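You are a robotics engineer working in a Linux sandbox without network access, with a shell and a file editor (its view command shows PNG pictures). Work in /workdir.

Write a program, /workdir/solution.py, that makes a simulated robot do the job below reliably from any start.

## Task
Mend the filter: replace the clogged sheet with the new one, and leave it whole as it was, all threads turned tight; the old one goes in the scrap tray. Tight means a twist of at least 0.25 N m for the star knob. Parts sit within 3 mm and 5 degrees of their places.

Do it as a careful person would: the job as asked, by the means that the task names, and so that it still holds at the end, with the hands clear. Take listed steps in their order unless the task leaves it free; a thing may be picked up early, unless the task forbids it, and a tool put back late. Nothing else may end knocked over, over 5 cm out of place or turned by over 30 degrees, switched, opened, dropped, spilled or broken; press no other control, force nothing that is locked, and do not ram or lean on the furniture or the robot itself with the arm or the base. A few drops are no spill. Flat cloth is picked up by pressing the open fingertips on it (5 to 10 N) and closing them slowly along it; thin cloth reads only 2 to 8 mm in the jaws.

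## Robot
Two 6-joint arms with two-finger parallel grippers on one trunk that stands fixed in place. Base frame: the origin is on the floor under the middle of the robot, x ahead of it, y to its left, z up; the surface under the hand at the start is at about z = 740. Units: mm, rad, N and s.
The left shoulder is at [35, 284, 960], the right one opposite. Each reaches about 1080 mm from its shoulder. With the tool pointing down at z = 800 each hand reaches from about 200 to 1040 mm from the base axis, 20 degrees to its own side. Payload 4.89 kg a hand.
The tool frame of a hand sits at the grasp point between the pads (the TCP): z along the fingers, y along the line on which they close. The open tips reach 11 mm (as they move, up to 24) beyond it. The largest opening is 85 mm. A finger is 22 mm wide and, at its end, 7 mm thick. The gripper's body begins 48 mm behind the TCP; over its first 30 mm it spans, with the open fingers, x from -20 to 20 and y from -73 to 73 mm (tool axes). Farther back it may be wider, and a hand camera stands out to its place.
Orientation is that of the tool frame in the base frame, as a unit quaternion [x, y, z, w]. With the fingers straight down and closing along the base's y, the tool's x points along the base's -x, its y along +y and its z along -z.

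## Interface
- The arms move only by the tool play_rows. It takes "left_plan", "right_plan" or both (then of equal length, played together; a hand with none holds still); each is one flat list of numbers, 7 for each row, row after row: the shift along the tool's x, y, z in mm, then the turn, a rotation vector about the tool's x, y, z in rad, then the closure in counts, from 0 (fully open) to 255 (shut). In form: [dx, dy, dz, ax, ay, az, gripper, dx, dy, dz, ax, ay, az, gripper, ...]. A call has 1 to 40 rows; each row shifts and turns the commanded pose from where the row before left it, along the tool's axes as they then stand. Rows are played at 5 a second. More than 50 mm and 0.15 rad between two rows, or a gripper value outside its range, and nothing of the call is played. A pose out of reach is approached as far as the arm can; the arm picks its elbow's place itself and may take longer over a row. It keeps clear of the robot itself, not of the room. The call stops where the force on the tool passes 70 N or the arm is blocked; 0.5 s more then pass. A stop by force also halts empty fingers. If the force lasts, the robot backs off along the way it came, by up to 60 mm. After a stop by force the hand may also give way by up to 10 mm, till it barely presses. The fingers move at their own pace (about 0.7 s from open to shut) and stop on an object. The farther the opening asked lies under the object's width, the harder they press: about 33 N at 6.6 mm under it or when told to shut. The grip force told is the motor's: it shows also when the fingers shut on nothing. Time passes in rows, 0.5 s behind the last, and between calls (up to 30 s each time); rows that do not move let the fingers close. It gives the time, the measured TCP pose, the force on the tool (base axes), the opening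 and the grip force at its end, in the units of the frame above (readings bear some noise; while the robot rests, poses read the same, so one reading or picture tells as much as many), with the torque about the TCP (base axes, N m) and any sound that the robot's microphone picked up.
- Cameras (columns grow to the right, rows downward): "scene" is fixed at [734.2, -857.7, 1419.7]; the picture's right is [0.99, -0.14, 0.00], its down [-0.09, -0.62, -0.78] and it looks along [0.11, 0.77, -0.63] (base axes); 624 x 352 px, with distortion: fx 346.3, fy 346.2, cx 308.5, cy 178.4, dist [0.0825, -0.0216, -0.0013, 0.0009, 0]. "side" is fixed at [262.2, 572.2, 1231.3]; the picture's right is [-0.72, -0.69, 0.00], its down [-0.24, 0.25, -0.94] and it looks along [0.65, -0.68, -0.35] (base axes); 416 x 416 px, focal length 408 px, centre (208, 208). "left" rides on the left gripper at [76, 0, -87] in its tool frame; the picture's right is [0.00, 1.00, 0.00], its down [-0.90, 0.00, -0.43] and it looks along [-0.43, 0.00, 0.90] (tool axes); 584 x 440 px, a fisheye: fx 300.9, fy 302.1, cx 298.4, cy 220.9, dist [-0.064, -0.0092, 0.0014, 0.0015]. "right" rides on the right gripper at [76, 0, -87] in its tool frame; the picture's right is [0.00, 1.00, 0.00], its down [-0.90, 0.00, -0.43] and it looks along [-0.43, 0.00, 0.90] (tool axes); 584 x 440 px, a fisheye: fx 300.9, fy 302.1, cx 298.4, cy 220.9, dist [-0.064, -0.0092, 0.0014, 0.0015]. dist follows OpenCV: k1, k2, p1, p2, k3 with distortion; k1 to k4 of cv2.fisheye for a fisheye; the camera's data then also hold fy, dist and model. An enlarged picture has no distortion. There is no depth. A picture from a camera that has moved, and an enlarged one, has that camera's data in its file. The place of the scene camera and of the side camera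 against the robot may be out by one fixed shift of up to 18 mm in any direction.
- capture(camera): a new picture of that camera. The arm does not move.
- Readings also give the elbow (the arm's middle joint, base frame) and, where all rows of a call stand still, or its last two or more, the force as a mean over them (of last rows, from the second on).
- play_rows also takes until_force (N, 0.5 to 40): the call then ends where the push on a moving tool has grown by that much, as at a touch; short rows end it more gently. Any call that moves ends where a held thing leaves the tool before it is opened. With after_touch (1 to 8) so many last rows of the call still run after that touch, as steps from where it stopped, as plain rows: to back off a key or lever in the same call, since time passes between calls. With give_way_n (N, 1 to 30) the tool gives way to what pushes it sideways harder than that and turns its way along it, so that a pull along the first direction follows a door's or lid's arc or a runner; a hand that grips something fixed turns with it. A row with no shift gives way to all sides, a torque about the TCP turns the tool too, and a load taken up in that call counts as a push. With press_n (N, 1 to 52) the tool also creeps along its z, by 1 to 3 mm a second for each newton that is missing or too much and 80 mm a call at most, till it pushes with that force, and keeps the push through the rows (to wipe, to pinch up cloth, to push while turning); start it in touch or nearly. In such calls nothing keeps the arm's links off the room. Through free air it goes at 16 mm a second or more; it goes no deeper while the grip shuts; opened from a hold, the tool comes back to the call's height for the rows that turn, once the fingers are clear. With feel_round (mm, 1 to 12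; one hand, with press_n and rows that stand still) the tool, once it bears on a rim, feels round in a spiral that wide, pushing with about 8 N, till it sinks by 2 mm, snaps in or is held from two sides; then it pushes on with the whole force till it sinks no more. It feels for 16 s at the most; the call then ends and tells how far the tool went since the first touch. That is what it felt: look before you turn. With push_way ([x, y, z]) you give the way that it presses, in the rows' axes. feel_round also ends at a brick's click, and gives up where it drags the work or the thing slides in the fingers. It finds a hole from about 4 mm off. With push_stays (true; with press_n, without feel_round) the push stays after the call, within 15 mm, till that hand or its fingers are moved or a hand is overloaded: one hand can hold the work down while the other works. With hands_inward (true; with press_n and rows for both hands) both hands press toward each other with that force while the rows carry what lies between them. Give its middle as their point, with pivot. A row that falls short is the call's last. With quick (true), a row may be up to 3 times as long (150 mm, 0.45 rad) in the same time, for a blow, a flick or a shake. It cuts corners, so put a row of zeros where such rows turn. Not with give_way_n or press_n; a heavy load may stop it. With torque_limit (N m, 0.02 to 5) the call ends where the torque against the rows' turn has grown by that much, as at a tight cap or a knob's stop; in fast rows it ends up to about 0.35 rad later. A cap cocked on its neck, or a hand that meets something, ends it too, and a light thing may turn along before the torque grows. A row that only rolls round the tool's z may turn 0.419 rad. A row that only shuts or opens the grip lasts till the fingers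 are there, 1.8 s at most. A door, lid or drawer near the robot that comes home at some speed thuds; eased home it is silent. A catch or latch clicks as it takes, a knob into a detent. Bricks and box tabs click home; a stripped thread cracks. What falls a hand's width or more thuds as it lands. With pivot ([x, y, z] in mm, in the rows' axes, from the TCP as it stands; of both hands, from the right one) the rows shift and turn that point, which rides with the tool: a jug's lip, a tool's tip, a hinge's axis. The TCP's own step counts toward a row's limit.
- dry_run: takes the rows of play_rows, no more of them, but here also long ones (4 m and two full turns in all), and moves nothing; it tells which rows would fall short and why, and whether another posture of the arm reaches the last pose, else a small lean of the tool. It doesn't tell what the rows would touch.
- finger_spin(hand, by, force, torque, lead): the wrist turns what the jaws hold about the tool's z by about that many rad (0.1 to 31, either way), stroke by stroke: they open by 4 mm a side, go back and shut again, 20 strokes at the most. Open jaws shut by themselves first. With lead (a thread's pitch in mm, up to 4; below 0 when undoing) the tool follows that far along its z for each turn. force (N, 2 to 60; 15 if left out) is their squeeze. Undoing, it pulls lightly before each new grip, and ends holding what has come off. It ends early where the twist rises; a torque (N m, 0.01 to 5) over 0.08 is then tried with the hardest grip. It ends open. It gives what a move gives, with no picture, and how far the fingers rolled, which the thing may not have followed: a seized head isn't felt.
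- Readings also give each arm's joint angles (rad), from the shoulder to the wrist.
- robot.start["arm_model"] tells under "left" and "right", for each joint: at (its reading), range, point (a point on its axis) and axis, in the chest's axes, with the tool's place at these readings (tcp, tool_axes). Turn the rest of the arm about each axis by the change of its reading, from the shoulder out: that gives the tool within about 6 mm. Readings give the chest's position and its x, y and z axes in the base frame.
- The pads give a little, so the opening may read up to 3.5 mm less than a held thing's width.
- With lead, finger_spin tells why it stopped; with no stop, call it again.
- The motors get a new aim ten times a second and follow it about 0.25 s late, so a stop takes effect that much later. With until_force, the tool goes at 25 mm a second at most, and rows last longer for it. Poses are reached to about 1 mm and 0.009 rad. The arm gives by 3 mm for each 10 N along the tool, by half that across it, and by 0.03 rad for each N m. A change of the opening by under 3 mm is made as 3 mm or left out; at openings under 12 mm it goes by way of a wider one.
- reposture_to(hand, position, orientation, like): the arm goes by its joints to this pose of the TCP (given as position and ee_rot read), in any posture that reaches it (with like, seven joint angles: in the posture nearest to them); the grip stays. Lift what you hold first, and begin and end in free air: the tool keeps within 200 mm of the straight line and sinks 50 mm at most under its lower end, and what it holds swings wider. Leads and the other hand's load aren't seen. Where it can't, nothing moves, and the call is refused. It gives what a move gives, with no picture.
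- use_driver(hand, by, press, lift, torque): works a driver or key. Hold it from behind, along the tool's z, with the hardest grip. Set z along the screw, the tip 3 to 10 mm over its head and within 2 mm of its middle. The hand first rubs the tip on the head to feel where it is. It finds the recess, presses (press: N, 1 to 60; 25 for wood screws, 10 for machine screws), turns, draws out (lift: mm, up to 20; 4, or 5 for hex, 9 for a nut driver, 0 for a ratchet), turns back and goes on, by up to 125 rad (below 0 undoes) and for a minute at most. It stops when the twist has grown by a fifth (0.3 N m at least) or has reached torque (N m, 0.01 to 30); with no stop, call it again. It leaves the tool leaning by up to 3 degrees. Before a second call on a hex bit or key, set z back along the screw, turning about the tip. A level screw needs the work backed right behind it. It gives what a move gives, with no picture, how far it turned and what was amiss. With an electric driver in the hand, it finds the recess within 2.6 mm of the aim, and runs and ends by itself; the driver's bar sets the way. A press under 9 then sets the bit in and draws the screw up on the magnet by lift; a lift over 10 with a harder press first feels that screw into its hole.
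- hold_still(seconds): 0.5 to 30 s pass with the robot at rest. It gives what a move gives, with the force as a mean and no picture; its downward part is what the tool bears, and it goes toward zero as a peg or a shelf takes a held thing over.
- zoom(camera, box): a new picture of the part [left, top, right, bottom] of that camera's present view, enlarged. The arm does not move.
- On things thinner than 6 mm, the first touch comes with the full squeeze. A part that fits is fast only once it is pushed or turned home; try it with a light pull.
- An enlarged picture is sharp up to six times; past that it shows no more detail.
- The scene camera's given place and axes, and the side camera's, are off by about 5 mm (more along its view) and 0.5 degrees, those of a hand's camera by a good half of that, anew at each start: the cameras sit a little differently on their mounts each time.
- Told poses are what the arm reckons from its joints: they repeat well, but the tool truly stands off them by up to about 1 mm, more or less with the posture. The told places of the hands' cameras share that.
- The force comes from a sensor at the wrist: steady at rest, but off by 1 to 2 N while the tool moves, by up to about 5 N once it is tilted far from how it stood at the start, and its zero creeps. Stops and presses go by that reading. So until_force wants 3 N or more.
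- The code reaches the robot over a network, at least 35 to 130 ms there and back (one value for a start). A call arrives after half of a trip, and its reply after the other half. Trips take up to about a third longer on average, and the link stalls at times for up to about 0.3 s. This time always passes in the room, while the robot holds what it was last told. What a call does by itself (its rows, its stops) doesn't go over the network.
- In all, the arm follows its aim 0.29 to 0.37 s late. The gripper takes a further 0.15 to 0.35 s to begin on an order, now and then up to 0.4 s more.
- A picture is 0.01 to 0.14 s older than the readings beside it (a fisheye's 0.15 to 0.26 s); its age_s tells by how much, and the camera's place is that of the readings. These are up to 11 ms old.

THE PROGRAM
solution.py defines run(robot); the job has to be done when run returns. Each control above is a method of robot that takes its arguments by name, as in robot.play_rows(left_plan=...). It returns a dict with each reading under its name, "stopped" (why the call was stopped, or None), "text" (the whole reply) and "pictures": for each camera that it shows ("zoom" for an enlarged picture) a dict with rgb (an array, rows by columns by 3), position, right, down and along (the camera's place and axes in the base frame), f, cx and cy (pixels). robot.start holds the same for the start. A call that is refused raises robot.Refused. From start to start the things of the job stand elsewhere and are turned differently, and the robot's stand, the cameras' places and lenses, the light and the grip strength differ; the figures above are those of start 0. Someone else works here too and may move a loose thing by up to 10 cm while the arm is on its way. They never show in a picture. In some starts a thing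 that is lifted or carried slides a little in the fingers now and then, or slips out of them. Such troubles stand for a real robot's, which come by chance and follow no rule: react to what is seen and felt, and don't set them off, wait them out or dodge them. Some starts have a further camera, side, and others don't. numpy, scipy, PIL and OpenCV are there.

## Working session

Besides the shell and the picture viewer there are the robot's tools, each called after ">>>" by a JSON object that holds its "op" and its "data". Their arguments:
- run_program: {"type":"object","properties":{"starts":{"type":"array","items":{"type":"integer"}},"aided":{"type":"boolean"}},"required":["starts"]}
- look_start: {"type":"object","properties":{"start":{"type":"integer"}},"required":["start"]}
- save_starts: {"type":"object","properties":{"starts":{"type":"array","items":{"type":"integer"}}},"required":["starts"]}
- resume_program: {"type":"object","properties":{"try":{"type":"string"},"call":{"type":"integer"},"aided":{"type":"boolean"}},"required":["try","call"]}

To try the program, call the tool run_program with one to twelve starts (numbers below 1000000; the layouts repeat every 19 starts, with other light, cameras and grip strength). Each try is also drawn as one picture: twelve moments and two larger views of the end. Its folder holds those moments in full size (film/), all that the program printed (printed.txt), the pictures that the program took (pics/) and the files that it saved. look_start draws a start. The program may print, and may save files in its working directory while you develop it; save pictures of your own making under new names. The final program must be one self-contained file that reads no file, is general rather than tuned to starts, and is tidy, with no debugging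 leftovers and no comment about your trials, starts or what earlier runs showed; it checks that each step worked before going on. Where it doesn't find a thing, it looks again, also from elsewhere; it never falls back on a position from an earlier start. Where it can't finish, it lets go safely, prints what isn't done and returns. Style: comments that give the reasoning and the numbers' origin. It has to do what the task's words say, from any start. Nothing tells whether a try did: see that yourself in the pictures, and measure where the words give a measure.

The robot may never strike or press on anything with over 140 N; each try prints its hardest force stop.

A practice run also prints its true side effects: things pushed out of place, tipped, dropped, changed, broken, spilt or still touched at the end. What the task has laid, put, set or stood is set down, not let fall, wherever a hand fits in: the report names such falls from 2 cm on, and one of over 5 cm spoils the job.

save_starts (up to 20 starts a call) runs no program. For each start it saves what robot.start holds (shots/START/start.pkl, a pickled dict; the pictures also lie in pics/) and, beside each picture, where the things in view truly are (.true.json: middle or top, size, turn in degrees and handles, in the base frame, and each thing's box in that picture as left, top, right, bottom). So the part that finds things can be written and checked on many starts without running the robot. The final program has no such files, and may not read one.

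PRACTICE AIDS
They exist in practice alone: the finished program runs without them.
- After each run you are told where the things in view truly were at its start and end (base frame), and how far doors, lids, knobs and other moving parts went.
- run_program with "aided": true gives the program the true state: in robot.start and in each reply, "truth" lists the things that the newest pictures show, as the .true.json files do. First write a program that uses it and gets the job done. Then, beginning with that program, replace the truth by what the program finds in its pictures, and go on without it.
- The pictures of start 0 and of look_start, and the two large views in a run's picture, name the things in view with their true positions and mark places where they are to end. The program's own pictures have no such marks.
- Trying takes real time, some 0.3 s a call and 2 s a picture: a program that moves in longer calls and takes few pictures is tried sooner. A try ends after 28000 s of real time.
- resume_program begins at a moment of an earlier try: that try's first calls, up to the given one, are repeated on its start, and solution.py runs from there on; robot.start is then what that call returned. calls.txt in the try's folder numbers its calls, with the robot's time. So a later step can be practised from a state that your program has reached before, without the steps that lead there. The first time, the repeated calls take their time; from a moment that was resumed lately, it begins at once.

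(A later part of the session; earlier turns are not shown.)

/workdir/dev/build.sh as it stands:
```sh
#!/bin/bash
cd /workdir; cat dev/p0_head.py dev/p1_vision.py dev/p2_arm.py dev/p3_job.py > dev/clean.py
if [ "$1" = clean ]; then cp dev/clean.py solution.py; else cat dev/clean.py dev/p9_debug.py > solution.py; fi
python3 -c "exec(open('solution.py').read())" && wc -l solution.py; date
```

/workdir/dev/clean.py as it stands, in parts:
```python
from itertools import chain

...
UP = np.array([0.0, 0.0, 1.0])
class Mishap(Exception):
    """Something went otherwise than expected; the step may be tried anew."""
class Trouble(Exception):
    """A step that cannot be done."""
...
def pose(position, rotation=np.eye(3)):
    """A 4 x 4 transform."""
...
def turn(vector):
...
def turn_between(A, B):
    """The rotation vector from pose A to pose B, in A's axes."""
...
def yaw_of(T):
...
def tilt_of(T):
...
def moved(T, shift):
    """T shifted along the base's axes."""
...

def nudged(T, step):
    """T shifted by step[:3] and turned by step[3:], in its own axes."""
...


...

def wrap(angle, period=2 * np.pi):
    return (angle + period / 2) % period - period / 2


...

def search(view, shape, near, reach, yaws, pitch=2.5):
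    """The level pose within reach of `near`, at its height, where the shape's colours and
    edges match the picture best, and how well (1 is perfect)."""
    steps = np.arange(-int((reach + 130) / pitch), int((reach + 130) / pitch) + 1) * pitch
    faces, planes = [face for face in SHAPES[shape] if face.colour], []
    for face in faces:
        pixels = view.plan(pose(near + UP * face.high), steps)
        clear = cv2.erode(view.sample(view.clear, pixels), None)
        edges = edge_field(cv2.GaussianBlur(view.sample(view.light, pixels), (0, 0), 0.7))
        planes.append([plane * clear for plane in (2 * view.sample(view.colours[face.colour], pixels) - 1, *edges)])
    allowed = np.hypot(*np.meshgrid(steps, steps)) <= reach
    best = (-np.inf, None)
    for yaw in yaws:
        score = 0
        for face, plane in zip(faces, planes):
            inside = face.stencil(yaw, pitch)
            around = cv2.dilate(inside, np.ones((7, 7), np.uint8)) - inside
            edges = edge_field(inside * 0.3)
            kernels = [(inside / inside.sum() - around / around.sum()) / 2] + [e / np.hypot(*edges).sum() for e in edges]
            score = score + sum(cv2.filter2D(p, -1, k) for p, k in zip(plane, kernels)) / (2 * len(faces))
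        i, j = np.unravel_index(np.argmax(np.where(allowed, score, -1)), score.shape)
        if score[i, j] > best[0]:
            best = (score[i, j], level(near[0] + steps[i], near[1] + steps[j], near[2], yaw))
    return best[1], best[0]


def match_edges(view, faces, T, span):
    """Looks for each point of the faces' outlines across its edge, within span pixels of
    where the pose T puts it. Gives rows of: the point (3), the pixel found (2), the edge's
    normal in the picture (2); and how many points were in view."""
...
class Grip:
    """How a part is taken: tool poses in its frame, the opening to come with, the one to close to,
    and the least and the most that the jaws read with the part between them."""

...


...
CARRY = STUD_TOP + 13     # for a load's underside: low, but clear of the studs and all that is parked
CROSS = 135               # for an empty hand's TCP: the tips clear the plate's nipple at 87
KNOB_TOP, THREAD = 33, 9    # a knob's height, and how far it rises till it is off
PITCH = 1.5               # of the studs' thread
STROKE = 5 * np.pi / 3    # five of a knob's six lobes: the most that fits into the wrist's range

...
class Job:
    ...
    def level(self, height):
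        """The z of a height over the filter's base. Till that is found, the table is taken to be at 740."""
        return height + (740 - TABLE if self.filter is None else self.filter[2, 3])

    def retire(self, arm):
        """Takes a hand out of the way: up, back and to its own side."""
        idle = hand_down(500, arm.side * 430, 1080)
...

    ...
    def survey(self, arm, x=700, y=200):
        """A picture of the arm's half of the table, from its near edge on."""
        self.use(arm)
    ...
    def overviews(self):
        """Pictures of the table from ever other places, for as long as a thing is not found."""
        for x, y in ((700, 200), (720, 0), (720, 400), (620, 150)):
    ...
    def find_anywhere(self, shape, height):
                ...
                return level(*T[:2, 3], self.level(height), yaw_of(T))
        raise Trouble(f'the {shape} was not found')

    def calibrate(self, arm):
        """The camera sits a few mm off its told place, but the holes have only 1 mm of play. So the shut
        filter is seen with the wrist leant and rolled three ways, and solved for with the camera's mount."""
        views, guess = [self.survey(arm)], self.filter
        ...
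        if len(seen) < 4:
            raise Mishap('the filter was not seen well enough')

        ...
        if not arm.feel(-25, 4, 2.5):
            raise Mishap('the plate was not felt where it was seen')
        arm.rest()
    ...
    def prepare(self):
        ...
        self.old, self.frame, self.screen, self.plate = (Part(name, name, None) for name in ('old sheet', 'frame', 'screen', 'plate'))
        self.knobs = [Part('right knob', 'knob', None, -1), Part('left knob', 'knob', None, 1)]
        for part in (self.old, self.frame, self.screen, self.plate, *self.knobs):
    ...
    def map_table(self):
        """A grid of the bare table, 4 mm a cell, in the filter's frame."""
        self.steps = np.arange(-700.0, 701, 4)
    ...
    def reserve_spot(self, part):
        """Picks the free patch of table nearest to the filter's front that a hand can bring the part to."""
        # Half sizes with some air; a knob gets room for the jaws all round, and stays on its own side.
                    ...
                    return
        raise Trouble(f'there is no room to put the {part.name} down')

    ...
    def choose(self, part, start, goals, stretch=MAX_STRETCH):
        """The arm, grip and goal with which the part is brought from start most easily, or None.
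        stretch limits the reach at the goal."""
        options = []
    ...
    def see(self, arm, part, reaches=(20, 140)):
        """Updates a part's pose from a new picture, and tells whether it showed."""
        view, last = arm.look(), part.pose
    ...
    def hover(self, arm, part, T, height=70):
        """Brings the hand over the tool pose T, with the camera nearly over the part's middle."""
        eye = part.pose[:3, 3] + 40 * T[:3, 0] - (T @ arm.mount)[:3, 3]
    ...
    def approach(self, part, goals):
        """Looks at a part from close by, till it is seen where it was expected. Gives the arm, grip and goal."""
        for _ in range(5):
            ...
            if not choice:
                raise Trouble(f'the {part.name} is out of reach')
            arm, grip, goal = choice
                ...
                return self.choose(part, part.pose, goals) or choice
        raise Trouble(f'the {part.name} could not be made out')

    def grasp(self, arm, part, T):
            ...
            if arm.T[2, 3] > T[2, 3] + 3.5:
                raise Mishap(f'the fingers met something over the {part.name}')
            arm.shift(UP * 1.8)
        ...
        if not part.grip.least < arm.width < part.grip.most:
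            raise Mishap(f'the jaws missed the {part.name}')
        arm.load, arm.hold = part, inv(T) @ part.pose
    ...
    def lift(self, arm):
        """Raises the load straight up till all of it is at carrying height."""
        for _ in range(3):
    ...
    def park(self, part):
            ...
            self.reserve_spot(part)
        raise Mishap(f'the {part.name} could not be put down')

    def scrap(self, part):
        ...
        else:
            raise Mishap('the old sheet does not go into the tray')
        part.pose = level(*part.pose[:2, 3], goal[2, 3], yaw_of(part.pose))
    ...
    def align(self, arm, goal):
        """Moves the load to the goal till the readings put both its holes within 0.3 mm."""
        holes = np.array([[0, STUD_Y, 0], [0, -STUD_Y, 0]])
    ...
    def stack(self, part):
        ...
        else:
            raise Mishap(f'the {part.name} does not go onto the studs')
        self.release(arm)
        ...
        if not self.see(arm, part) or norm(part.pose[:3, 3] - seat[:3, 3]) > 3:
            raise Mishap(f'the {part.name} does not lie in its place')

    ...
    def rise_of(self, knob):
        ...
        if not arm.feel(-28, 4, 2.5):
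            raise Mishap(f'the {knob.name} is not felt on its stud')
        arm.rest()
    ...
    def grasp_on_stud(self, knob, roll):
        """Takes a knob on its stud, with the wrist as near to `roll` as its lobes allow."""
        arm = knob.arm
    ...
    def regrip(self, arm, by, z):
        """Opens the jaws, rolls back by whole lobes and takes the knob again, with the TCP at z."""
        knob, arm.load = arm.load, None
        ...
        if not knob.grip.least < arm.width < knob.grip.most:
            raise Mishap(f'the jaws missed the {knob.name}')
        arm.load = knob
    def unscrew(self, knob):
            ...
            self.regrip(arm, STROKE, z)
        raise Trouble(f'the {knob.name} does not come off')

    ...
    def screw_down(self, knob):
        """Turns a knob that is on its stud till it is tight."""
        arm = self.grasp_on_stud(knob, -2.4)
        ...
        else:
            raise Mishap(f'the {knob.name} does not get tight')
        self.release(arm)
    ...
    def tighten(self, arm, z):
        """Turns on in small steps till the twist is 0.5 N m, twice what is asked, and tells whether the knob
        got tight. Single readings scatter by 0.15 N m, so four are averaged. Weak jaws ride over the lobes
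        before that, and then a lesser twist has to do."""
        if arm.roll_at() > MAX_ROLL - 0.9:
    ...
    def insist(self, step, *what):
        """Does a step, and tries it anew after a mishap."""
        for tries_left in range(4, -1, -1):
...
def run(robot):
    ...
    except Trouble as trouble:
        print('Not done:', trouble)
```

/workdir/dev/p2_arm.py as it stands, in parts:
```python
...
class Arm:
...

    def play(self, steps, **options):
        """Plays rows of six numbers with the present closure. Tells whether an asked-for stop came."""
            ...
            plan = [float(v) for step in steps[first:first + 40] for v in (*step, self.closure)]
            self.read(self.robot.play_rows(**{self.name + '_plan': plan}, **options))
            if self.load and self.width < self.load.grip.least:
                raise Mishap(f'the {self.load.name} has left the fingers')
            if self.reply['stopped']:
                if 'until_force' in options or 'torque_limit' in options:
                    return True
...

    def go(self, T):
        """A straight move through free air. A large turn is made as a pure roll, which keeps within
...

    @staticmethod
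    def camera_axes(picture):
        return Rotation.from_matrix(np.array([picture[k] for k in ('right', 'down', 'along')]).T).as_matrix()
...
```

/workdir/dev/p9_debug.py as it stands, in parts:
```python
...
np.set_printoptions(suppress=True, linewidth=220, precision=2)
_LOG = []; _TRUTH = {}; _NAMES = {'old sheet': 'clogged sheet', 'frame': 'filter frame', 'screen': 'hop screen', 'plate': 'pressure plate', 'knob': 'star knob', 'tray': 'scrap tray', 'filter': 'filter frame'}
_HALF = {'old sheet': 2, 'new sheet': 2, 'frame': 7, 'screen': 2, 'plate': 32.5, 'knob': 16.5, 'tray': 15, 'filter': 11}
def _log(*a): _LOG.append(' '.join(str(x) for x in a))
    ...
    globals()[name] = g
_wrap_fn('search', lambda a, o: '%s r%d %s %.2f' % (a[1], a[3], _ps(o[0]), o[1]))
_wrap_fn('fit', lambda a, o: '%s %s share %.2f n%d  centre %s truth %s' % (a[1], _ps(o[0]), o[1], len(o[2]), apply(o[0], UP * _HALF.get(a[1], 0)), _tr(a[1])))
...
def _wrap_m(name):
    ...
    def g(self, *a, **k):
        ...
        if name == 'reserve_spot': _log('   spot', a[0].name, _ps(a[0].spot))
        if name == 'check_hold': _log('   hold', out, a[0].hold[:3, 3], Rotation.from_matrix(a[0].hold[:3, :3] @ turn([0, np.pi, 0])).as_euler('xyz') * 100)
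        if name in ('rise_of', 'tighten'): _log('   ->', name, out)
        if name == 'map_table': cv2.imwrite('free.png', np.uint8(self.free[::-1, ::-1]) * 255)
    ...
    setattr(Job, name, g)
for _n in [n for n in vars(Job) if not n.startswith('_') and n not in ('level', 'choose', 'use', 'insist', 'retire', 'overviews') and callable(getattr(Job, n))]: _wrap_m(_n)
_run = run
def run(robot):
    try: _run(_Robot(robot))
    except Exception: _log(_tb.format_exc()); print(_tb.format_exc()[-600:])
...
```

View /tmp/m.png

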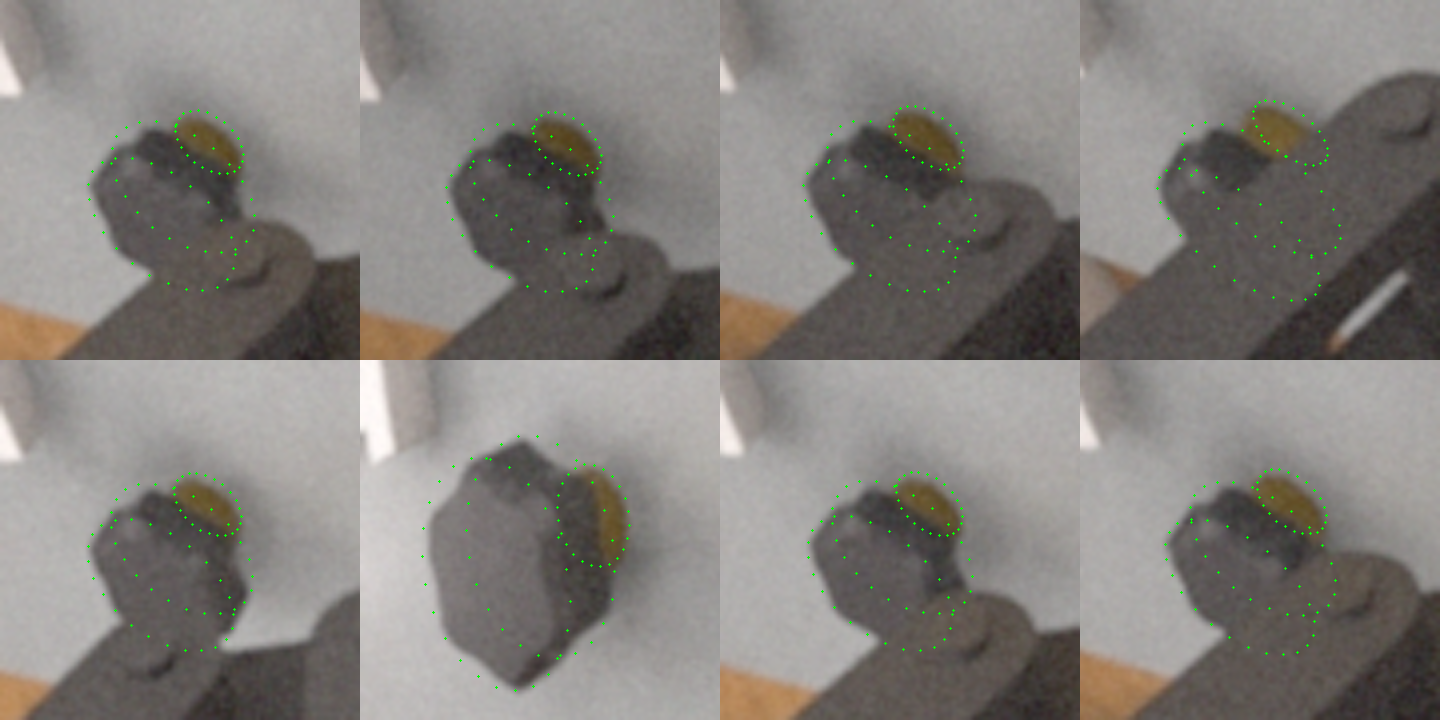

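```bash
cd /workdir/dev; cp p1_vision.py p1_v1.py; cp p2_arm.py p2_v1.py; cp p3_job.py p3_v2.py; python3 - <<'E'
s=open('p1_vision.py').read()
a=s.index("def search("); b=s.index("def match_edges")
s=s[:a]+'''def search(view, shape, near, reach, yaws, pitch=2.5):
    """Slides and turns the shape in the plane of the pose `near`, up to reach from it. Gives how well
    its colours and edges match the picture at best (1 is perfect), and the pose at which they do."""
    count = int((reach + 130) / pitch)
    steps = np.arange(-count, count + 1) * pitch
    faces, planes = [face for face in SHAPES[shape] if face.colour], []
    for face in faces:
        pixels = view.plan(near @ pose(UP * face.high), steps)
        clear = cv2.erode(view.sample(view.clear, pixels), None)
        colour = 2 * view.sample(view.colours[face.colour], pixels) - 1
        edges = edge_field(cv2.GaussianBlur(view.sample(view.light, pixels), (0, 0), 0.7))
        planes.append([plane * clear for plane in (colour, *edges)])
    allowed = np.hypot(*np.meshgrid(steps, steps)) <= reach
    found = []
    for yaw in yaws:
        score = 0
        for face, plane in zip(faces, planes):
            inside = face.stencil(yaw, pitch)
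            around = cv2.dilate(inside, np.ones((7, 7), np.uint8)) - inside
            edges = edge_field(inside * 0.3)
            kernels = [(inside / inside.sum() - around / around.sum()) / 2]
            kernels += [part / np.hypot(*edges).sum() for part in edges]
            score = score + sum(cv2.filter2D(p, -1, k) for p, k in zip(plane, kernels)) / (2 * len(faces))
        i, j = np.unravel_index(np.argmax(np.where(allowed, score, -1)), score.shape)
        found.append((score[i, j], near @ level(steps[i], steps[j], 0, yaw)))
    return best_of(found)


'''+s[b:]
s+='''

def has_colour(view, shape, T):
    """The flat parts share one outline, so only the colour within tells them apart.
    Steel glints white over up to half its face."""
    face = SHAPES[shape][0]
    inside = face.stencil(0, 2.5)
    pixels = view.plan(T @ pose(UP * face.high), (np.arange(len(inside)) - len(inside) // 2) * 2.5)
    inside *= view.sample(view.clear, pixels)
    own, white = (np.sum(view.sample(view.colours[name], pixels) * inside) / (inside.sum() + 1)
                  for name in (face.colour, 'white'))
    return own > (0.12 if face.colour == 'steel' else 0.4) and (white > 0.7) == (face.colour == 'white')


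def any_yaw(shape, step=0.075):
    """Of the turns that look alike, only the one nearest to the last known is tried."""
    period = {'knob': np.pi / 3, 'tray': np.pi / 2}.get(shape, np.pi)
    return np.arange(-period / 2, period / 2, step)


def detect(view, shape, near, reach):
    """The shape's pose if the picture shows it in the plane of `near` and within reach, else None."""
    score, T = search(view, shape, near, reach, any_yaw(shape), 2.5 if reach < 200 else 3.5)
    if score < 0.25 or not has_colour(view, shape, T):
        return None
    # A knob is too small for its size in the picture to tell its height or tilt.
    T, share, _ = fit(view, shape, T, [4, 4, 0.3, 0.003, 0.003, 0.2] if shape == 'knob' else [4, 4, 4, 0.04, 0.04, 0.05])
    return T if share > 0.55 else None


def detect_fallen(view, shape, near, reach):
    """As detect, for a part that may lie up to 90 mm over the plane of `near`, and aslant."""
    guesses = [search(view, shape, moved(near, UP * height), reach, any_yaw(shape, 0.1), 3.5) for height in range(0, 91, 15)]
    guesses = [guess for guess in guesses if has_colour(view, shape, guess[1])]
    if not guesses:
        return None
    # The best level match tells the line of sight to the part; slanting planes are tried along that line.
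    rough = best_of(guesses)[1]
    sight = rough[:3, 3] - view.camera[:3, 3]
    for height, slant, bearing in product((15, 35, 55, 75), (0.3, 0.6), np.arange(8) * np.pi / 4):
        T = moved(rough, sight * (near[2, 3] + height - rough[2, 3]) / sight[2])
        T = nudged(T, [0, 0, 0, slant * np.cos(bearing), slant * np.sin(bearing), 0])
        guesses.append(search(view, shape, T, 35, np.arange(-3, 4) * 0.1, 3.5))
    guesses.sort(key=lambda guess: -guess[0])
    fits = [fit(view, shape, T, [6, 6, 12, 0.2, 0.2, 0.1]) for _, T in guesses[:8]]
    share, T = best_of([(share * has_colour(view, shape, T), T) for T, share, _ in fits])
    return T if share > 0.55 else None
'''
open('p1_vision.py','w').write(s)
s=open('p0_head.py').read()
s=s.replace("from itertools import chain","from itertools import chain, product")
s=s.replace('''def wrap(angle, period=2 * np.pi):
    return (angle + period / 2) % period - period / 2
''','''def apart(A, B):
    return norm(A[:3, 3] - B[:3, 3])


def best_of(scored):
    """The (score, thing) pair with the highest score."""
    return max(scored, key=lambda pair: pair[0])
''')
s=s.replace('''def nudged(''','''def levelled(T):
    return level(*T[:3, 3], yaw_of(T))


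def nudged(''')
open('p0_head.py','w').write(s)

s=open('p2_arm.py').read()
a=s.index("    def go(self"); b=s.index("    @staticmethod\n    def camera_axes")
s=s[:a]+'''    def go(self, T, wary=False):
        """A straight move; a wary one is slow and ends at a touch. A large turn is made as a pure roll, which
        keeps within the wrist's range, and at the end nearer to the robot, where a load has room to swing."""
        T = self.within_reach(T)
        roll = self.roll_at(T) - self.roll_at()
        if abs(roll) > 0.6:
            if self.load and T[0, 3] < self.T[0, 3] - 20:
                self.go(self.rolled(T, self.roll_at()))
            self.roll(roll, rate=0.3 if self.load else 0.41)
        swing, way = turn_between(self.T, T), T[:3, 3] - self.T[:3, 3]
        count = int(max(1, np.ceil(norm(way) / (5 if wary else 35 if self.load else 48)), np.ceil(norm(swing) / 0.14)))
        steps = [[*((self.T[:3, :3] @ turn(swing * k / count)).T @ way / count), *(swing / count)] for k in range(count)]
        if self.play(steps, **({'until_force': 8} if wary else {})):
            raise Mishap('the hand met something on its way')

    def travel(self, T, height):
        """Takes the hand to T. The TCP crosses the table no lower than height, and is wary below it."""
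        if norm(T[:2, 3] - self.T[:2, 3]) > 50 or abs(self.roll_at(T) - self.roll_at()) > 0.6:
            if self.T[2, 3] < height - 5:
                self.go(at_height(self.T, height))
            if T[2, 3] < height - 10:
                self.go(at_height(T, height))
        self.go(T, wary=T[2, 3] < height - 10)

'''+s[b:]
s=s.replace('''            self.read(self.robot.play_rows(**{self.name + '_plan': plan}, **options))
''','''            try:
                self.read(self.robot.play_rows(**{self.name + '_plan': plan}, **options))
            except self.robot.Refused as refusal:
                raise Mishap(f'a move was refused: {refusal}') from None
''')
open('p2_arm.py','w').write(s)
E
cat > p3_job.py <<'E'


# ---------------------------------------------------------------- parts

class Grip:
    """How a part is taken: tool poses in its frame, the opening to come with, the one to close to,
    and the least and the most that the jaws read with the part between them."""

    def __init__(self, poses, opening, closing, least, most):
        self.poses, self.opening, self.closing, self.least, self.most = poses, opening, closing, least, most


def tab_grip(camera_over_sheet):
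    # The 30 mm tab is pinched by its sides, with the tips 3 mm under it. Closing by 3 mm only
    # gives about half the full squeeze, which spares the sheet.
    poses = [hand_down(side * 72, 0, TIP - 3, np.pi * ((side < 0) == camera_over_sheet)) for side in (1, -1)]
    return Grip(poses, 43, 27, 28.3, 34)


GRIPS = {
    # The plate by its 32 mm boss, the frame by its 14 mm rib, the knob across its lobes.
    'plate': Grip([hand_down(0, 0, 37, yaw) for yaw in (0, np.pi)], 52, 0, 28, 35),
    'frame': Grip([hand_down(0, 0, 27, yaw) for yaw in (0, np.pi)], 32, 0, 10, 18),
    'knob': Grip([hand_down(0, 0, 36, k * np.pi / 3) for k in range(6)], 58, 0, 35, 44),
    # A sheet that goes onto the studs is held with the camera over its holes;
    # the old one is held the other way round, which leaves the view of the tray free.
    'screen': tab_grip(True), 'new sheet': tab_grip(True), 'old sheet': tab_grip(False),
}
# Heights over the top of the filter's base.
SEATS = {'old sheet': 0, 'new sheet': 0, 'frame': 4, 'screen': 18, 'plate': 22, 'knob': 31}
TABLE, TRAY_FLOOR, REST, PLATE_TOP, STUD_TOP, NIPPLE_TOP = -46, -42, -30, 31, 44, 87
CARRY = STUD_TOP + 13     # for a load's underside: low, but clear of the studs and all that is parked
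CROSS = 135               # for an empty hand's TCP: the tips clear the plate's nipple
KNOB_TOP, THREAD = 33, 9  # a knob's height, and how far it rises till it is off
PITCH = 1.5               # of the studs' thread
STROKE = 5 * np.pi / 3    # five of a knob's six lobes: the most that fits into the wrist's range


class Part:
    def __init__(self, name, T=None, side=0):
        self.name, self.shape, self.pose = name, 'knob' if side else name, T
        self.grip = GRIPS.get(self.shape)
        self.seat = pose([0, side * STUD_Y, SEATS.get(self.shape, 0)])    # in the filter's frame
        self.spot = None        # where it is put down when it is off the filter
        self.lost = False       # it has slipped, and may lie anywhere
        self.misses = 0         # failed grips since the last good one
        self.side = side        # of a knob: 1 on the left stud, -1 on the right one
        self.rise = 0.0         # of a knob: how far it stands over its seat; None while off the stud

    def lowest(self, T):
        return apply(T, SHAPES[self.shape][0].points * [1, 1, 0])[:, 2].min()


# ---------------------------------------------------------------- the job

class Job:
    def __init__(self, robot):
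        self.arms = [Arm(robot, 'right'), Arm(robot, 'left')]
        self.filter = None      # the pose of its base's top
        self.surveys = []
        self.old, self.new, self.frame, self.screen, self.plate, self.tray = (
            Part(name) for name in ('old sheet', 'new sheet', 'frame', 'screen', 'plate', 'tray'))
        self.knobs = [Part('right knob', side=-1), Part('left knob', side=1)]

    # ---- getting to know the place

    def level(self, height):
        """The z of a height over the filter's base. Till that is found, the table is taken to be at 740."""
        return height + (740 - TABLE if self.filter is None else self.filter[2, 3])

    def retire(self, arm):
        """Takes a hand out of the way: up, back and to its own side."""
        idle = hand_down(500, arm.side * 430, 1080)
        if apart(arm.T, idle) > 30:
            arm.travel(idle, self.level(CROSS))

    def use(self, arm):
        for other in self.arms:
            if other is not arm:
                self.retire(other)
        return arm

    def nearest_arm(self, T):
        return min(self.arms, key=lambda arm: norm(arm.shoulder - T[:3, 3]))

    def look_from(self, arm, T):
        self.use(arm)
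        arm.travel(T, self.level(CROSS))
        arm.jaws(85)
        return arm.look()

    def survey(self, arm, x=700, y=200):
        """A picture of the arm's half of the table, from its near edge on."""
        return self.look_from(arm, hand_down(x, arm.side * y, 1060, lean=0.15))

    def overviews(self):
        """Pictures of the table from ever other places, for as long as a thing is not found."""
        for (x, y), arm in product(((700, 200), (720, 0), (720, 400), (620, 150)), self.arms):
            yield self.survey(arm, x, y)

    def find_anywhere(self, shape, height):
        for view in chain(self.surveys, self.overviews()):
            T = detect(view, shape, level(800, view.camera[1, 3] / 2, self.level(height)), 480)
            if T is not None:
                return at_height(levelled(T), self.level(height))
        raise Trouble(f'the {shape} was not found')

    def calibrate(self, arm):
        """The camera sits a few mm off its told place, but the holes have only 1 mm of play. So the shut
        filter is seen with the wrist leant and rolled three ways, and solved for with the camera's mount."""
        views, guess = [self.survey(arm)], self.filter
        ahead = hand_down(*guess[:2, 3], self.level(CROSS))
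        views_from = [moved(hand_down(*ahead[:3, 3], lean=0.4), [-20, 0, 0])]
        views_from += [nudged(arm.rolled(ahead, roll), [-25, 0, 0, 0, 0, 0]) for roll in (2.1, 0, -2.1)]
        for T in views_from:
            arm.go(T)
            views.append(arm.look())
        found = [(view, detect(view, 'filter', guess, 30)) for view in views]
        seen = [(view, fit(view, 'filter', T, [2, 2, 2, 0.01, 0.01, 0.02], (3, 2))[2]) for view, T in found if T is not None]
        if len(seen) < 4:
            raise Mishap('the filter was not seen well enough')

        def solve(z, z_doubt):
            def errors(x):
                edges = [softened(misses(view, matches, level(*x[:4]), nudged(view.camera, x[4:])), 0.7)
                         for view, matches in seen]
                return np.concatenate(edges + [x[4:] / [3, 3, 3, 0.004, 0.004, 0.004], [(x[2] - z) / z_doubt]])
            first = [*guess[:2, 3], z, yaw_of(guess), 0, 0, 0, 0, 0, 0]
            return least_squares(errors, first, method='lm', x_scale='jac').x

        # Pictures tell the height least well, so it is felt: on the plate, in front of the boss.
        rough = level(*solve(guess[2, 3], 5)[:4])
        arm.go(rough @ hand_down(-40, 0, CROSS))
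        arm.jaws(0)
        arm.go(rough @ hand_down(-40, 0, PLATE_TOP + TIP + 14))
        if not arm.feel(-25, 4, 2.5):
            raise Mishap('the plate was not felt where it was seen')
        arm.rest()
        best = solve(arm.T[2, 3] - TIP - PLATE_TOP, 0.01)
        arm.shift(UP * 60)
        arm.mount, arm.filter = nudged(arm.mount, best[4:]), level(*best[:4])
        self.filter = arm.filter
        views[0].camera = nudged(views[0].camera, best[4:])
        self.surveys.append(views[0])

    def map_table(self):
        """A grid of the bare table, 4 mm a cell, in the filter's frame."""
        self.steps = np.arange(-700.0, 701, 4)
        self.free = np.zeros((len(self.steps),) * 2, bool)
        for view in self.surveys:
            self.free |= view.sample(view.bare * view.clear, view.plan(self.filter @ pose(UP * TABLE), self.steps)) > 0.5
        # Small flecks are stains. Steel looks like the table, so the filter is struck out by its size.
        _, blobs, stats, _ = cv2.connectedComponentsWithStats(np.uint8(~self.free))
        self.free |= stats[blobs, cv2.CC_STAT_AREA] < 12
        self.free &= ~np.outer(np.abs(self.steps) < 72, np.abs(self.steps) < 140)

    def reserve_spot(self, part):
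        """Picks the free patch of table nearest to the filter's front that a hand can bring the part to."""
        # Half sizes with some air; a knob gets room for the jaws all round, and stays on its own side.
        half = np.array({'plate': (63, 94), 'frame': (63, 94), 'knob': (44, 44)}.get(part.shape, (80, 92)))
        cells = np.argwhere(cv2.erode(np.uint8(self.free), np.ones(half // 4 * 2 + 1, np.uint8), borderValue=0))
        spots = self.steps[cells]
        for x, y in spots[np.argsort(norm(spots - [-175, 170 * part.side], axis=1))]:
            if x < 40 and (not part.side or (y * part.side > 0 and np.hypot(x, y) > 200)):
                part.spot = self.filter @ pose([x, y, TABLE])
                if self.choose(part, self.filter @ part.seat, [part.spot], stretch=800):
                    self.free &= ~np.outer(np.abs(self.steps - x) < half[0] + 8, np.abs(self.steps - y) < half[1] + 8)
                    return
        raise Trouble(f'there is no room to put the {part.name} down')

    def prepare(self):
        for arm in self.arms:
            self.retire(arm)
        self.filter = self.find_anywhere('filter', 0)
        for arm in self.arms:
            self.insist(self.calibrate, arm)
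        for part in (self.old, self.frame, self.screen, self.plate, *self.knobs):
            part.pose = self.filter @ part.seat
        self.tray.pose = self.find_anywhere('tray', TABLE)
        self.new.pose = self.new.spot = self.find_anywhere('new sheet', REST)
        self.map_table()
        for part in (self.screen, self.plate, self.frame, *self.knobs):
            self.reserve_spot(part)

    # ---- finding

    def settled(self, part, T):
        """A pose seen, made exact where the part lies flat on something of known height."""
        if tilt_of(T) > 0.05:
            return T
        supports = [self.level(height) for height in (TABLE, REST, part.seat[2, 3])]
        z = min(supports, key=lambda z: abs(z - T[2, 3]))
        return at_height(levelled(T), z if -2 < T[2, 3] - z < 3.5 else T[2, 3])

    def see(self, arm, part, reaches=(20, 140)):
        """Updates a part's pose from a new picture, and tells whether it showed."""
        view = arm.look()
        for reach in reaches:
            T = detect(view, part.shape, part.pose, reach)
            if T is not None:
                part.pose = self.settled(part, T)
                return True
        return False

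    def find(self, part):
        """Looks for a part that is not where it was thought to be: first from above there, then from elsewhere."""
        last = at_height(levelled(part.pose), self.level(TABLE))
        x, y = last[:2, 3]
        close = (self.look_from(self.nearest_arm(last), hand_down(x + ahead, y + aside, 990))
                 for ahead, aside in ((20, 0), (-60, 50), (-60, -50)))
        for view, reach in chain(zip(close, (130, 200, 200)), ((view, 480) for view in self.overviews())):
            T = detect_fallen(view, part.shape, last, reach)
            if T is not None:
                part.pose, part.lost = self.settled(part, T), False
                return
        raise Trouble(f'the {part.name} was not found')

    def hover(self, arm, part, T, height=70):
        """Brings the hand over the tool pose T, with the camera nearly over the part's middle."""
        eye = part.pose[:3, 3] + 40 * T[:3, 0] - (T @ arm.mount)[:3, 3]
        self.use(arm).travel(moved(T, [eye[0], eye[1], height]), self.level(CROSS))

    # ---- taking

    def choose(self, part, start, goals, arms=None, stretch=MAX_STRETCH):
        """The arm, grip and goal with which the part is brought from start most easily, or None.
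        stretch limits the reach at the goal. After two failed grips the next best is tried."""
        options = []
        for arm, grip, goal in product(arms or self.arms, part.grip.poses, goals):
            (a, roll_a), (b, roll_b) = (arm.posture(at_height(T, self.level(CARRY)) @ grip) for T in (start, goal))
            if a <= MAX_STRETCH and b <= stretch:
                cost = max(a, b) / 50 + abs(roll_a - roll_b) + (abs(roll_a) + abs(roll_b)) / 4
                cost += 20 * (abs(roll_b) > MAX_ROLL) + 20 * (arm.side == -part.side)
                options.append((cost, len(options), arm, grip, goal))
        return sorted(options)[part.misses // 2 % len(options)][2:] if options else None

    def approach(self, part, goals):
        """Looks at a part from close by, till it is seen where it was expected. Gives the arm, grip and goal."""
        for _ in range(6):
            choice = self.choose(part, part.pose, goals)
            if not choice:
                raise Trouble(f'the {part.name} is out of reach')
            arm, grip, _ = choice
            expected = part.pose
            self.hover(arm, part, part.pose @ grip)
            if not self.see(arm, part):
                self.find(part)
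            elif apart(part.pose, expected) < 15:
                return self.choose(part, part.pose, goals, [arm]) or choice
        raise Trouble(f'the {part.name} could not be made out')

    def grasp(self, arm, part, T):
        """Comes down on the tool pose T along the fingers, and closes the jaws on the part."""
        part.misses += 1
        arm.jaws(part.grip.opening)
        way = T[:3, 2]
        arm.travel(moved(T, -55 * way), self.level(CROSS))
        arm.go(moved(T, -55 * way))   # a short move lands closer than a long one
        # For a sheet that lies flat on the table, the tips find the table and stay just clear of it.
        flat = T[2, 3] - TIP < self.level(TABLE)
        if arm.shift(way * ((T - arm.T)[:3, 3] @ way + 4 * flat), 5, until_force=4):
            arm.rest()
            if (T - arm.T)[:3, 3] @ way > 4:
                raise Mishap(f'the fingers met something over the {part.name}')
            arm.shift(-1.8 * way)
        arm.rest()
        idle = arm.force
        arm.jaws(part.grip.closing)
        arm.rest()
        if not part.grip.least < arm.width < part.grip.most:
            arm.jaws(part.grip.opening)
            raise Mishap(f'the jaws missed the {part.name}')
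        arm.load, arm.hold, part.misses = part, inv(T) @ part.pose, 0
        # The arm gives 0.15 mm for each newton: yielding that far takes the side load off the studs.
        side_load = (arm.force - idle) * [1, 1, 0]
        if norm(side_load) > 2:
            arm.shift(side_load * 0.15)

    def check_hold(self, arm):
        """Measures how the load lies in the jaws. The pads keep it from moving along the tool's y,
        but it can slide along them and pivot between them. A knob is hidden by the fingers."""
        part = arm.load
        if part.side:
            return
        view, fits = arm.look(), []
        slips = [(0, 0, 0), (0, 6, 0), (0, 0, 0.12), (0, 0, -0.12), (6, 0, 0), (-6, 0, 0), (0, 0, 0.25), (0, 0, -0.25)]
        guesses = [arm.T @ pose([x, 0, z], turn([0, pivot, 0])) @ arm.hold for x, z, pivot in slips]
        for guess in chain(guesses, (search(view, part.shape, T, 40, [0])[1] for T in guesses)):
            T, share, _ = fit(view, part.shape, guess, [5, 3, 5, 0.02, 0.1, 0.05])
            fits.append((share, T))
            if share > 0.75:
                break
        share, T = best_of(fits)
        if share > 0.6:
            arm.hold = inv(arm.T) @ T
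        elif part is not self.old:      # which lies mostly behind the fingers
            raise Mishap(f'the {part.name} is not seen in the fingers')

    def lift(self, arm):
        """Raises the load straight up till all of it is at carrying height."""
        part = arm.load
        astray = part.side and (inv(self.filter) @ arm.T)[1, 3] * part.side < 0
        for _ in range(3):
            rise = self.level(NIPPLE_TOP + 13 if astray else CARRY) - part.lowest(arm.T @ arm.hold)
            if rise < 4:
                return
            if arm.feel(rise, 18):
                self.lower_and_open(arm)
                raise Mishap(f'the {part.name} is caught')
            self.check_hold(arm)

    def take(self, part, goals):
        arm, grip, goal = self.approach(part, goals)
        self.grasp(arm, part, part.pose @ grip)
        self.lift(arm)
        return arm, goal

    # ---- putting down

    def carry(self, arm, goal):
        """Brings the load over its goal, level and at carrying height."""
        now = arm.T @ arm.hold
        z = max(self.level(CARRY), arm.load.lowest(now))
        if now[0, 3] > self.filter[0, 3] + 80 and apart(now, goal) > 200:
            # The leaflet stands behind the filter: what lies far back is first brought forward.
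            arm.go(moved(arm.T, [self.filter[0, 3] + 40 - now[0, 3], 0, 0]))
        arm.go(at_height(goal, z) @ inv(arm.hold))
        if z > self.level(CARRY) + 5:
            arm.go(at_height(goal, self.level(CARRY)) @ inv(arm.hold), wary=True)

    def release(self, arm):
        part, arm.load = arm.load, None
        part.pose = arm.T @ arm.hold
        arm.jaws(part.grip.opening)
        arm.feel(15, 8)
        arm.go(moved(arm.T, UP * 45))

    def set_down(self, arm, goal):
        """Lowers the load onto the goal and lets go, if nothing is met before. Tells whether it did."""
        part = arm.load
        self.carry(arm, goal)
        self.check_hold(arm)
        self.carry(arm, goal)
        if not arm.feel(goal[2, 3] + 8 - arm.load_height()):
            arm.feel(-30, 4, 2)
        arm.rest()
        # Under a sheet the fingertips touch first, 3 mm sooner; a knob may have slid down unseen.
        if arm.load_height() - goal[2, 3] > (10 if part.side else 6.5 if part.grip.closing else 3):
            self.lift(arm)
            return False
        self.release(arm)
        part.pose = at_height(levelled(part.pose), goal[2, 3])
        return True

    def put_aside(self, arm):
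        part = arm.load
        for attempt in range(4):
            if attempt or part.spot is None:
                self.reserve_spot(part)
            goal = arm.rolled(part.spot @ inv(arm.hold), 0) @ arm.hold if part.side else part.spot
            if self.set_down(arm, goal):
                return
        raise Mishap(f'the {part.name} could not be put down')

    def park(self, part):
        self.put_aside(self.take(part, [part.spot])[0])

    def tray_places(self):
        middle = at_height(levelled(self.tray.pose), self.level(TRAY_FLOOR))
        return [middle @ level(0, 0, 0, k * np.pi / 2) for k in range(4)]

    def is_scrapped(self):
        """Looks whether the old sheet lies flat in the middle of the tray, which has 30 mm to spare on each side."""
        self.look_from(self.nearest_arm(self.tray.pose), hand_down(*self.tray.pose[:2, 3], self.level(CROSS)))
        arm = self.nearest_arm(self.tray.pose)
        if not self.see(arm, self.tray):
            self.find(self.tray)
        if not self.see(arm, self.old):
            self.find(self.old)
        return apart(self.old.pose, self.tray_places()[0]) < 12 and tilt_of(self.old.pose) < 0.05

    def scrap(self):
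        arm, goal = self.take(self.old, self.tray_places())
        for _ in range(3):
            self.carry(arm, goal)
            if not self.see(arm, self.tray):
                break
            goal = min(self.tray_places(), key=lambda T: norm(turn_between(T, goal)))
            if self.set_down(arm, goal):
                break
        if arm.load:
            self.tray.lost = True
            raise Mishap('the old sheet does not go into the tray')
        if not self.is_scrapped():
            raise Mishap('the old sheet does not lie in the tray')

    # ---- stacking onto the studs

    def is_seated(self, part):
        return apart(part.pose, self.filter @ part.seat) < 3 and tilt_of(part.pose) < 0.03

    def align(self, arm, goal):
        """Moves the load to the goal till the readings put both its holes within 0.3 mm."""
        holes = np.array([[0, STUD_Y, 0], [0, -STUD_Y, 0]])
        for _ in range(5):
            arm.go(goal @ inv(arm.hold))
            if norm((apply(arm.T @ arm.hold, holes) - apply(goal, holes))[:, :2], axis=1).max() < 0.3:
                return

    def stack(self, part):
        if self.is_seated(part):
            return
        arm, _ = self.take(part, [self.filter @ part.seat])
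        seat = arm.filter @ part.seat
        top = arm.filter[2, 3] + STUD_TOP
        self.carry(arm, seat)
        for x, y in ((0, 0), (0, 0), (0.8, 0), (-0.8, 0), (0, 0.8), (0, -0.8), (0, 0)):
            self.check_hold(arm)
            self.align(arm, moved(at_height(seat, top + 3), [x, y, 0]))
            # A pinched sheet pivots under 3 N, too little to feel, so the picture has to tell
            # whether the studs came through: if so, the part has come down with the hand.
            arm.feel(top - 5 - arm.load_height(), 5, 1.2)
            self.check_hold(arm)
            if arm.load_height() < top - 3:
                arm.feel(seat[2, 3] + 4 - arm.load_height(), 10, 3)
                arm.feel(seat[2, 3] - 1.5 - arm.load_height(), 4, 1.5)
                self.check_hold(arm)
                if arm.load_height() < seat[2, 3] + 3:
                    break
            self.lift(arm)
        else:
            raise Mishap(f'the {part.name} does not go onto the studs')
        self.release(arm)
        part.pose = seat
        part.lost = not self.see(arm, part)
        if part.lost or not self.is_seated(part):
            raise Mishap(f'the {part.name} does not lie in its place')

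    # ---- the knobs

    def arm_for(self, knob):
        return self.nearest_arm(self.filter @ knob.seat)

    def measure_rise(self, knob):
        """Sees how a knob on its stud is turned, and feels how far it stands over its seat."""
        arm = self.arm_for(knob)
        seat = arm.filter @ knob.seat
        knob.pose = moved(seat, UP * knob.rise)
        self.hover(arm, knob, arm.rolled(seat @ knob.grip.poses[0], 0), 80)
        if not self.see(arm, knob, (10,)):
            knob.rise, knob.lost = None, True
            raise Mishap(f'the {knob.name} is not on its stud')
        arm.jaws(0)
        arm.go(arm.rolled(seat @ hand_down(0, 0, KNOB_TOP + TIP + 22), arm.roll_at()))
        if not arm.feel(-28, 4, 2.5):
            raise Mishap(f'the {knob.name} is not felt on its stud')
        arm.rest()
        knob.rise = arm.T[2, 3] - TIP - KNOB_TOP - seat[2, 3]
        knob.pose = level(*seat[:2, 3], seat[2, 3] + knob.rise, yaw_of(knob.pose))
        arm.shift(UP * 35)

    def grasp_on_stud(self, knob, roll):
        """Takes a knob on its stud, with the wrist as near to `roll` as its lobes allow."""
        arm = self.arm_for(knob)
        grips = [T for T in (knob.pose @ grip for grip in knob.grip.poses) if abs(arm.roll_at(T)) < MAX_ROLL]
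        self.grasp(arm, knob, min(grips, key=lambda T: abs(arm.roll_at(T) - roll)))
        return arm

    def regrip(self, arm, by, z):
        """Opens the jaws, rolls back by whole lobes and takes the knob again, with the TCP at z."""
        knob, arm.load = arm.load, None
        arm.jaws(knob.grip.opening)
        arm.roll(by, arm.T[2, 3] - z)
        arm.jaws(knob.grip.closing)
        if not knob.grip.least < arm.width < knob.grip.most:
            arm.jaws(knob.grip.opening)
            raise Mishap(f'the jaws missed the {knob.name}')
        arm.load = knob

    def take_off(self, knob):
        """Turns a knob till it comes off its stud, and puts it aside."""
        if knob.rise is None:
            return self.park(knob)
        self.measure_rise(knob)
        arm = self.grasp_on_stud(knob, 2.4)
        z = arm.T[2, 3]
        for _ in range(16):
            by = -MAX_ROLL - arm.roll_at()
            lead = by / (2 * np.pi) * PITCH
            z, knob.rise = z - lead, min(knob.rise - lead, THREAD)
            arm.roll(by, arm.T[2, 3] - z)
            # A light pull tells whether the thread still holds.
            if not arm.feel(12, 6, 3):
                knob.rise = None
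                self.lift(arm)
                return self.put_aside(arm)
            self.regrip(arm, STROKE, z)
        raise Mishap(f'the {knob.name} does not come off')

    def set_on_stud(self, knob):
        """Stands a knob on its stud, onto which it sinks by 4 mm before the thread begins."""
        arm, _ = self.take(knob, [self.filter @ knob.seat])
        stud = arm.rolled(arm.filter @ knob.seat @ inv(arm.hold), arm.roll_at()) @ arm.hold
        self.carry(arm, stud)
        for _ in range(2):
            arm.go(at_height(stud, arm.filter[2, 3] + STUD_TOP + 8) @ inv(arm.hold))
        arm.feel(-30, 6, 1.5)
        arm.rest()
        if abs(arm.load_height() - stud[2, 3] - THREAD) > 2:
            # It has slid in the fingers, or stands on the stud's rim. On the stud it cannot go sideways.
            arm.play([np.zeros(6)] * 2, press_n=6, feel_round=5)
            if not all(arm.shift(np.array([x, 0, 0]), 1, until_force=6) for x in (4, -6)):
                raise Mishap(f'the {knob.name} does not go onto its stud')
        knob.rise = THREAD
        self.release(arm)

    def screw_down(self, knob):
        """Turns a knob that is on its stud till it is tight."""
        arm = self.grasp_on_stud(knob, -2.4)
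        seated = arm.T[2, 3] - knob.rise
        to_catch = 2.5 * np.pi if knob.rise > THREAD - 2 else 0
        for _ in range(16):
            roll = arm.roll_at()
            by = MAX_ROLL - roll
            lead = np.clip(knob.rise, 0, by / (2 * np.pi) * PITCH)
            if to_catch > 0:
                # Pressed lightly, the thread catches within a turn.
                stopped = arm.roll(by, press_n=4, torque_limit=0.2)
            else:
                # Near the seat the rows are slow, to stop in time.
                stopped = arm.roll(by, lead, 0.41 if knob.rise - lead > 1.2 else 0.14, torque_limit=0.2)
            to_catch -= arm.roll_at() - roll
            knob.rise -= lead * (arm.roll_at() - roll) / by
            if stopped and self.tighten(arm, seated + knob.rise):
                return self.release(arm)
            self.regrip(arm, -np.pi / 3 * int((arm.roll_at() + MAX_ROLL) / (np.pi / 3)), seated + knob.rise)
        raise Mishap(f'the {knob.name} does not get tight')

    def tighten(self, arm, z):
        """Turns on in small steps till the twist is 0.5 N m, twice what is asked, and tells whether the knob
        got tight. Single readings scatter by 0.15 N m, so four are averaged. Weak jaws ride over the lobes
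        before that, and then a lesser twist has to do."""
        if arm.roll_at() > MAX_ROLL - 0.9:
            self.regrip(arm, -np.pi, z)
        twists, most = [0, 0, 0], 0
        for _ in range(28):
            arm.roll(0.03)
            twists.append(arm.twist)
            most = max(most, np.mean(twists[-4:]))
            if most > 0.5:
                break
        return most > 0.36

    def put_on(self, knob):
        if knob.rise is None:
            self.set_on_stud(knob)
        self.measure_rise(knob)
        self.screw_down(knob)

    def make_sure(self, knob):
        """Drawing one side of the plate down may ease the other, so each knob is tried once more.
        Its height shows that it bears on the plate, and that no layer is missing."""
        self.measure_rise(knob)
        if abs(knob.rise) > 2:
            raise Trouble(f'the {knob.name} is {knob.rise:.0f} mm off its seat')
        arm = self.grasp_on_stud(knob, 0)
        tight = self.tighten(arm, arm.T[2, 3])
        self.release(arm)
        if not tight:
            self.put_on(knob)

    # ---- mishaps

    def lower_and_open(self, arm):
        part = arm.load
        arm.feel(self.level(TABLE) - arm.load_height() - 5, 4)
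        self.release(arm)
        part.lost = not part.side or part.rise is None

    def let_go(self, arm):
        """Frees a hand after a mishap. A load is put aside, or else lowered where it is."""
        part = arm.load
        try:
            if part and arm.width > part.grip.least and not (part.side and part.rise is not None):
                self.lift(arm)
                self.put_aside(arm)
        except (Mishap, Trouble):
            pass
        try:
            if arm.load and arm.width > part.grip.least:
                self.lower_and_open(arm)
        except Mishap:
            pass
        if arm.load:
            part.pose, part.lost, part.rise, arm.load = arm.T @ arm.hold, True, None, None
            arm.jaws(part.grip.opening)
        if arm.T[2, 3] < self.level(CROSS) - 25:
            arm.feel(self.level(CROSS) - 25 - arm.T[2, 3], 10)

    def insist(self, step, *what):
        """Does a step, and tries it anew after a mishap."""
        for _ in range(7):
            try:
                for part in (self.old, self.new, self.frame, self.screen, self.plate, self.tray, *self.knobs):
                    if part.lost:
                        self.find(part)
                return step(*what)
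            except Mishap as mishap:
                print('Mishap:', mishap)
                for arm in self.arms:
                    self.let_go(arm)
        raise Trouble('it went wrong time after time')

    # ---- the whole

    def check_scrap(self):
        if not self.is_scrapped():
            self.scrap()

    def mend(self):
        self.prepare()
        for knob in self.knobs:
            self.insist(self.take_off, knob)
        for part in (self.plate, self.screen, self.frame):
            self.insist(self.park, part)
        self.insist(self.scrap)
        for part in (self.new, self.frame, self.screen, self.plate):
            self.insist(self.stack, part)
        for step in (self.put_on, self.make_sure):
            for knob in self.knobs:
                self.insist(step, knob)
        self.insist(self.check_scrap)
        for arm in self.arms:
            self.retire(arm)


def run(robot):
    job = Job(robot)
    try:
        job.mend()
        print('Done.')
    except Trouble as trouble:
        print('Not done:', trouble)
E
python3 - <<'E'
s=open('/workdir/dev/p2_arm.py').read()
s=s.replace('''    def play(self''','''    def load_height(self):
        return (self.T @ self.hold)[2, 3]

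    def play(self''')
open('/workdir/dev/p2_arm.py','w').write(s)
s=open('/workdir/dev/p9_debug.py').read()
s=s.replace("""_wrap_fn('search', lambda a, o: '%s r%d %s %.2f' % (a[1], a[3], _ps(o[0]), o[1]))""","""_wrap_fn('search', lambda a, o: '%s r%d %s %.2f' % (a[1], a[3], _ps(o[1]), o[0]))
_df = detect_fallen
def detect_fallen(*a):
    n = len(_LOG); out = _df(*a); del _LOG[n:]; _log('    detect_fallen', a[1], _ps(out), '' if out is None else apply(out, UP * _HALF.get(a[1], 0)), _tr(a[1])); return out""")
s=s.replace("if name in ('rise_of', 'tighten'): _log('   ->', name, out)","if name == 'tighten': _log('   ->', name, out)\n        if name == 'measure_rise': _log('   -> rise', a[0].rise)")
s=s.replace("_log('   hold', out, ","_log('   hold', a[0].load.name, ")
s=s.replace("'retire', 'overviews')","'retire', 'overviews', 'nearest_arm', 'settled', 'arm_for', 'tray_places', 'is_seated', 'hover', 'approach', 'see')")
s=s.replace("_run = run","""import os as _os
_INJECT = None
def _inject(job, arm, where, goal=None):
    part = arm.load; key = (part.name, where)
    _COUNT[key] = _COUNT.get(key, 0) + 1
    if not _INJECT or _DROPS.get(part.name, 0) >= 1 or not _INJECT(part, where, _COUNT[key], _RNG): return
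    _DROPS[part.name] = _DROPS.get(part.name, 0) + 1
    if where == 'lift': arm.feel(_RNG.uniform(0.3, 1) * max(5, job.level(CARRY) - arm.load_height()), 18)
    else:
        way = (at_height(goal, arm.load_height()) @ inv(arm.hold) - arm.T)[:3, 3]
        if norm(way) < 30: _DROPS[part.name] -= 1; return
        arm.shift(way * _RNG.uniform(0.1, 0.95))
    _log('** injected drop', part.name, where, _ps(arm.T @ arm.hold))
    c = arm.closure; arm.load = None; arm.jaws(arm.width + 5); arm.rest(); arm.load = part; arm.closure = c; arm.play([np.zeros(6)])
_COUNT = {}; _DROPS = {}
_lift, _carry = Job.lift, Job.carry
Job.lift = lambda s, arm: (_inject(s, arm, 'lift'), _lift(s, arm))[1]
Job.carry = lambda s, arm, goal: (_inject(s, arm, 'carry', goal), _carry(s, arm, goal))[1]
_run = run""")
s=s.replace("    try: _run(","    global _RNG; _RNG = np.random.default_rng(int(abs(robot.start['left_position'][0] * 1000 + robot.start['right_position'][1] * 77)))\n    try: _run(")
open('/workdir/dev/p9_debug.py','w').write(s)
s=open('/workdir/dev/build.sh').read()
s=s.replace("> solution.py; fi","> solution.py; [ -n \"$1\" ] && echo \"_INJECT = lambda part, where, n, rng: $1\" >> solution.py; fi")
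open('/workdir/dev/build.sh','w').write(s)
E
cd /workdir; dev/build.sh "rng.random() < (0.15 if where == 'lift' else 0.35) and not part.side"; python3 -m pyflakes dev/clean.py 2>&1 | head
```

```text
1225 solution.py
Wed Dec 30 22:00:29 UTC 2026
python3.13: No module named pyflakes
```

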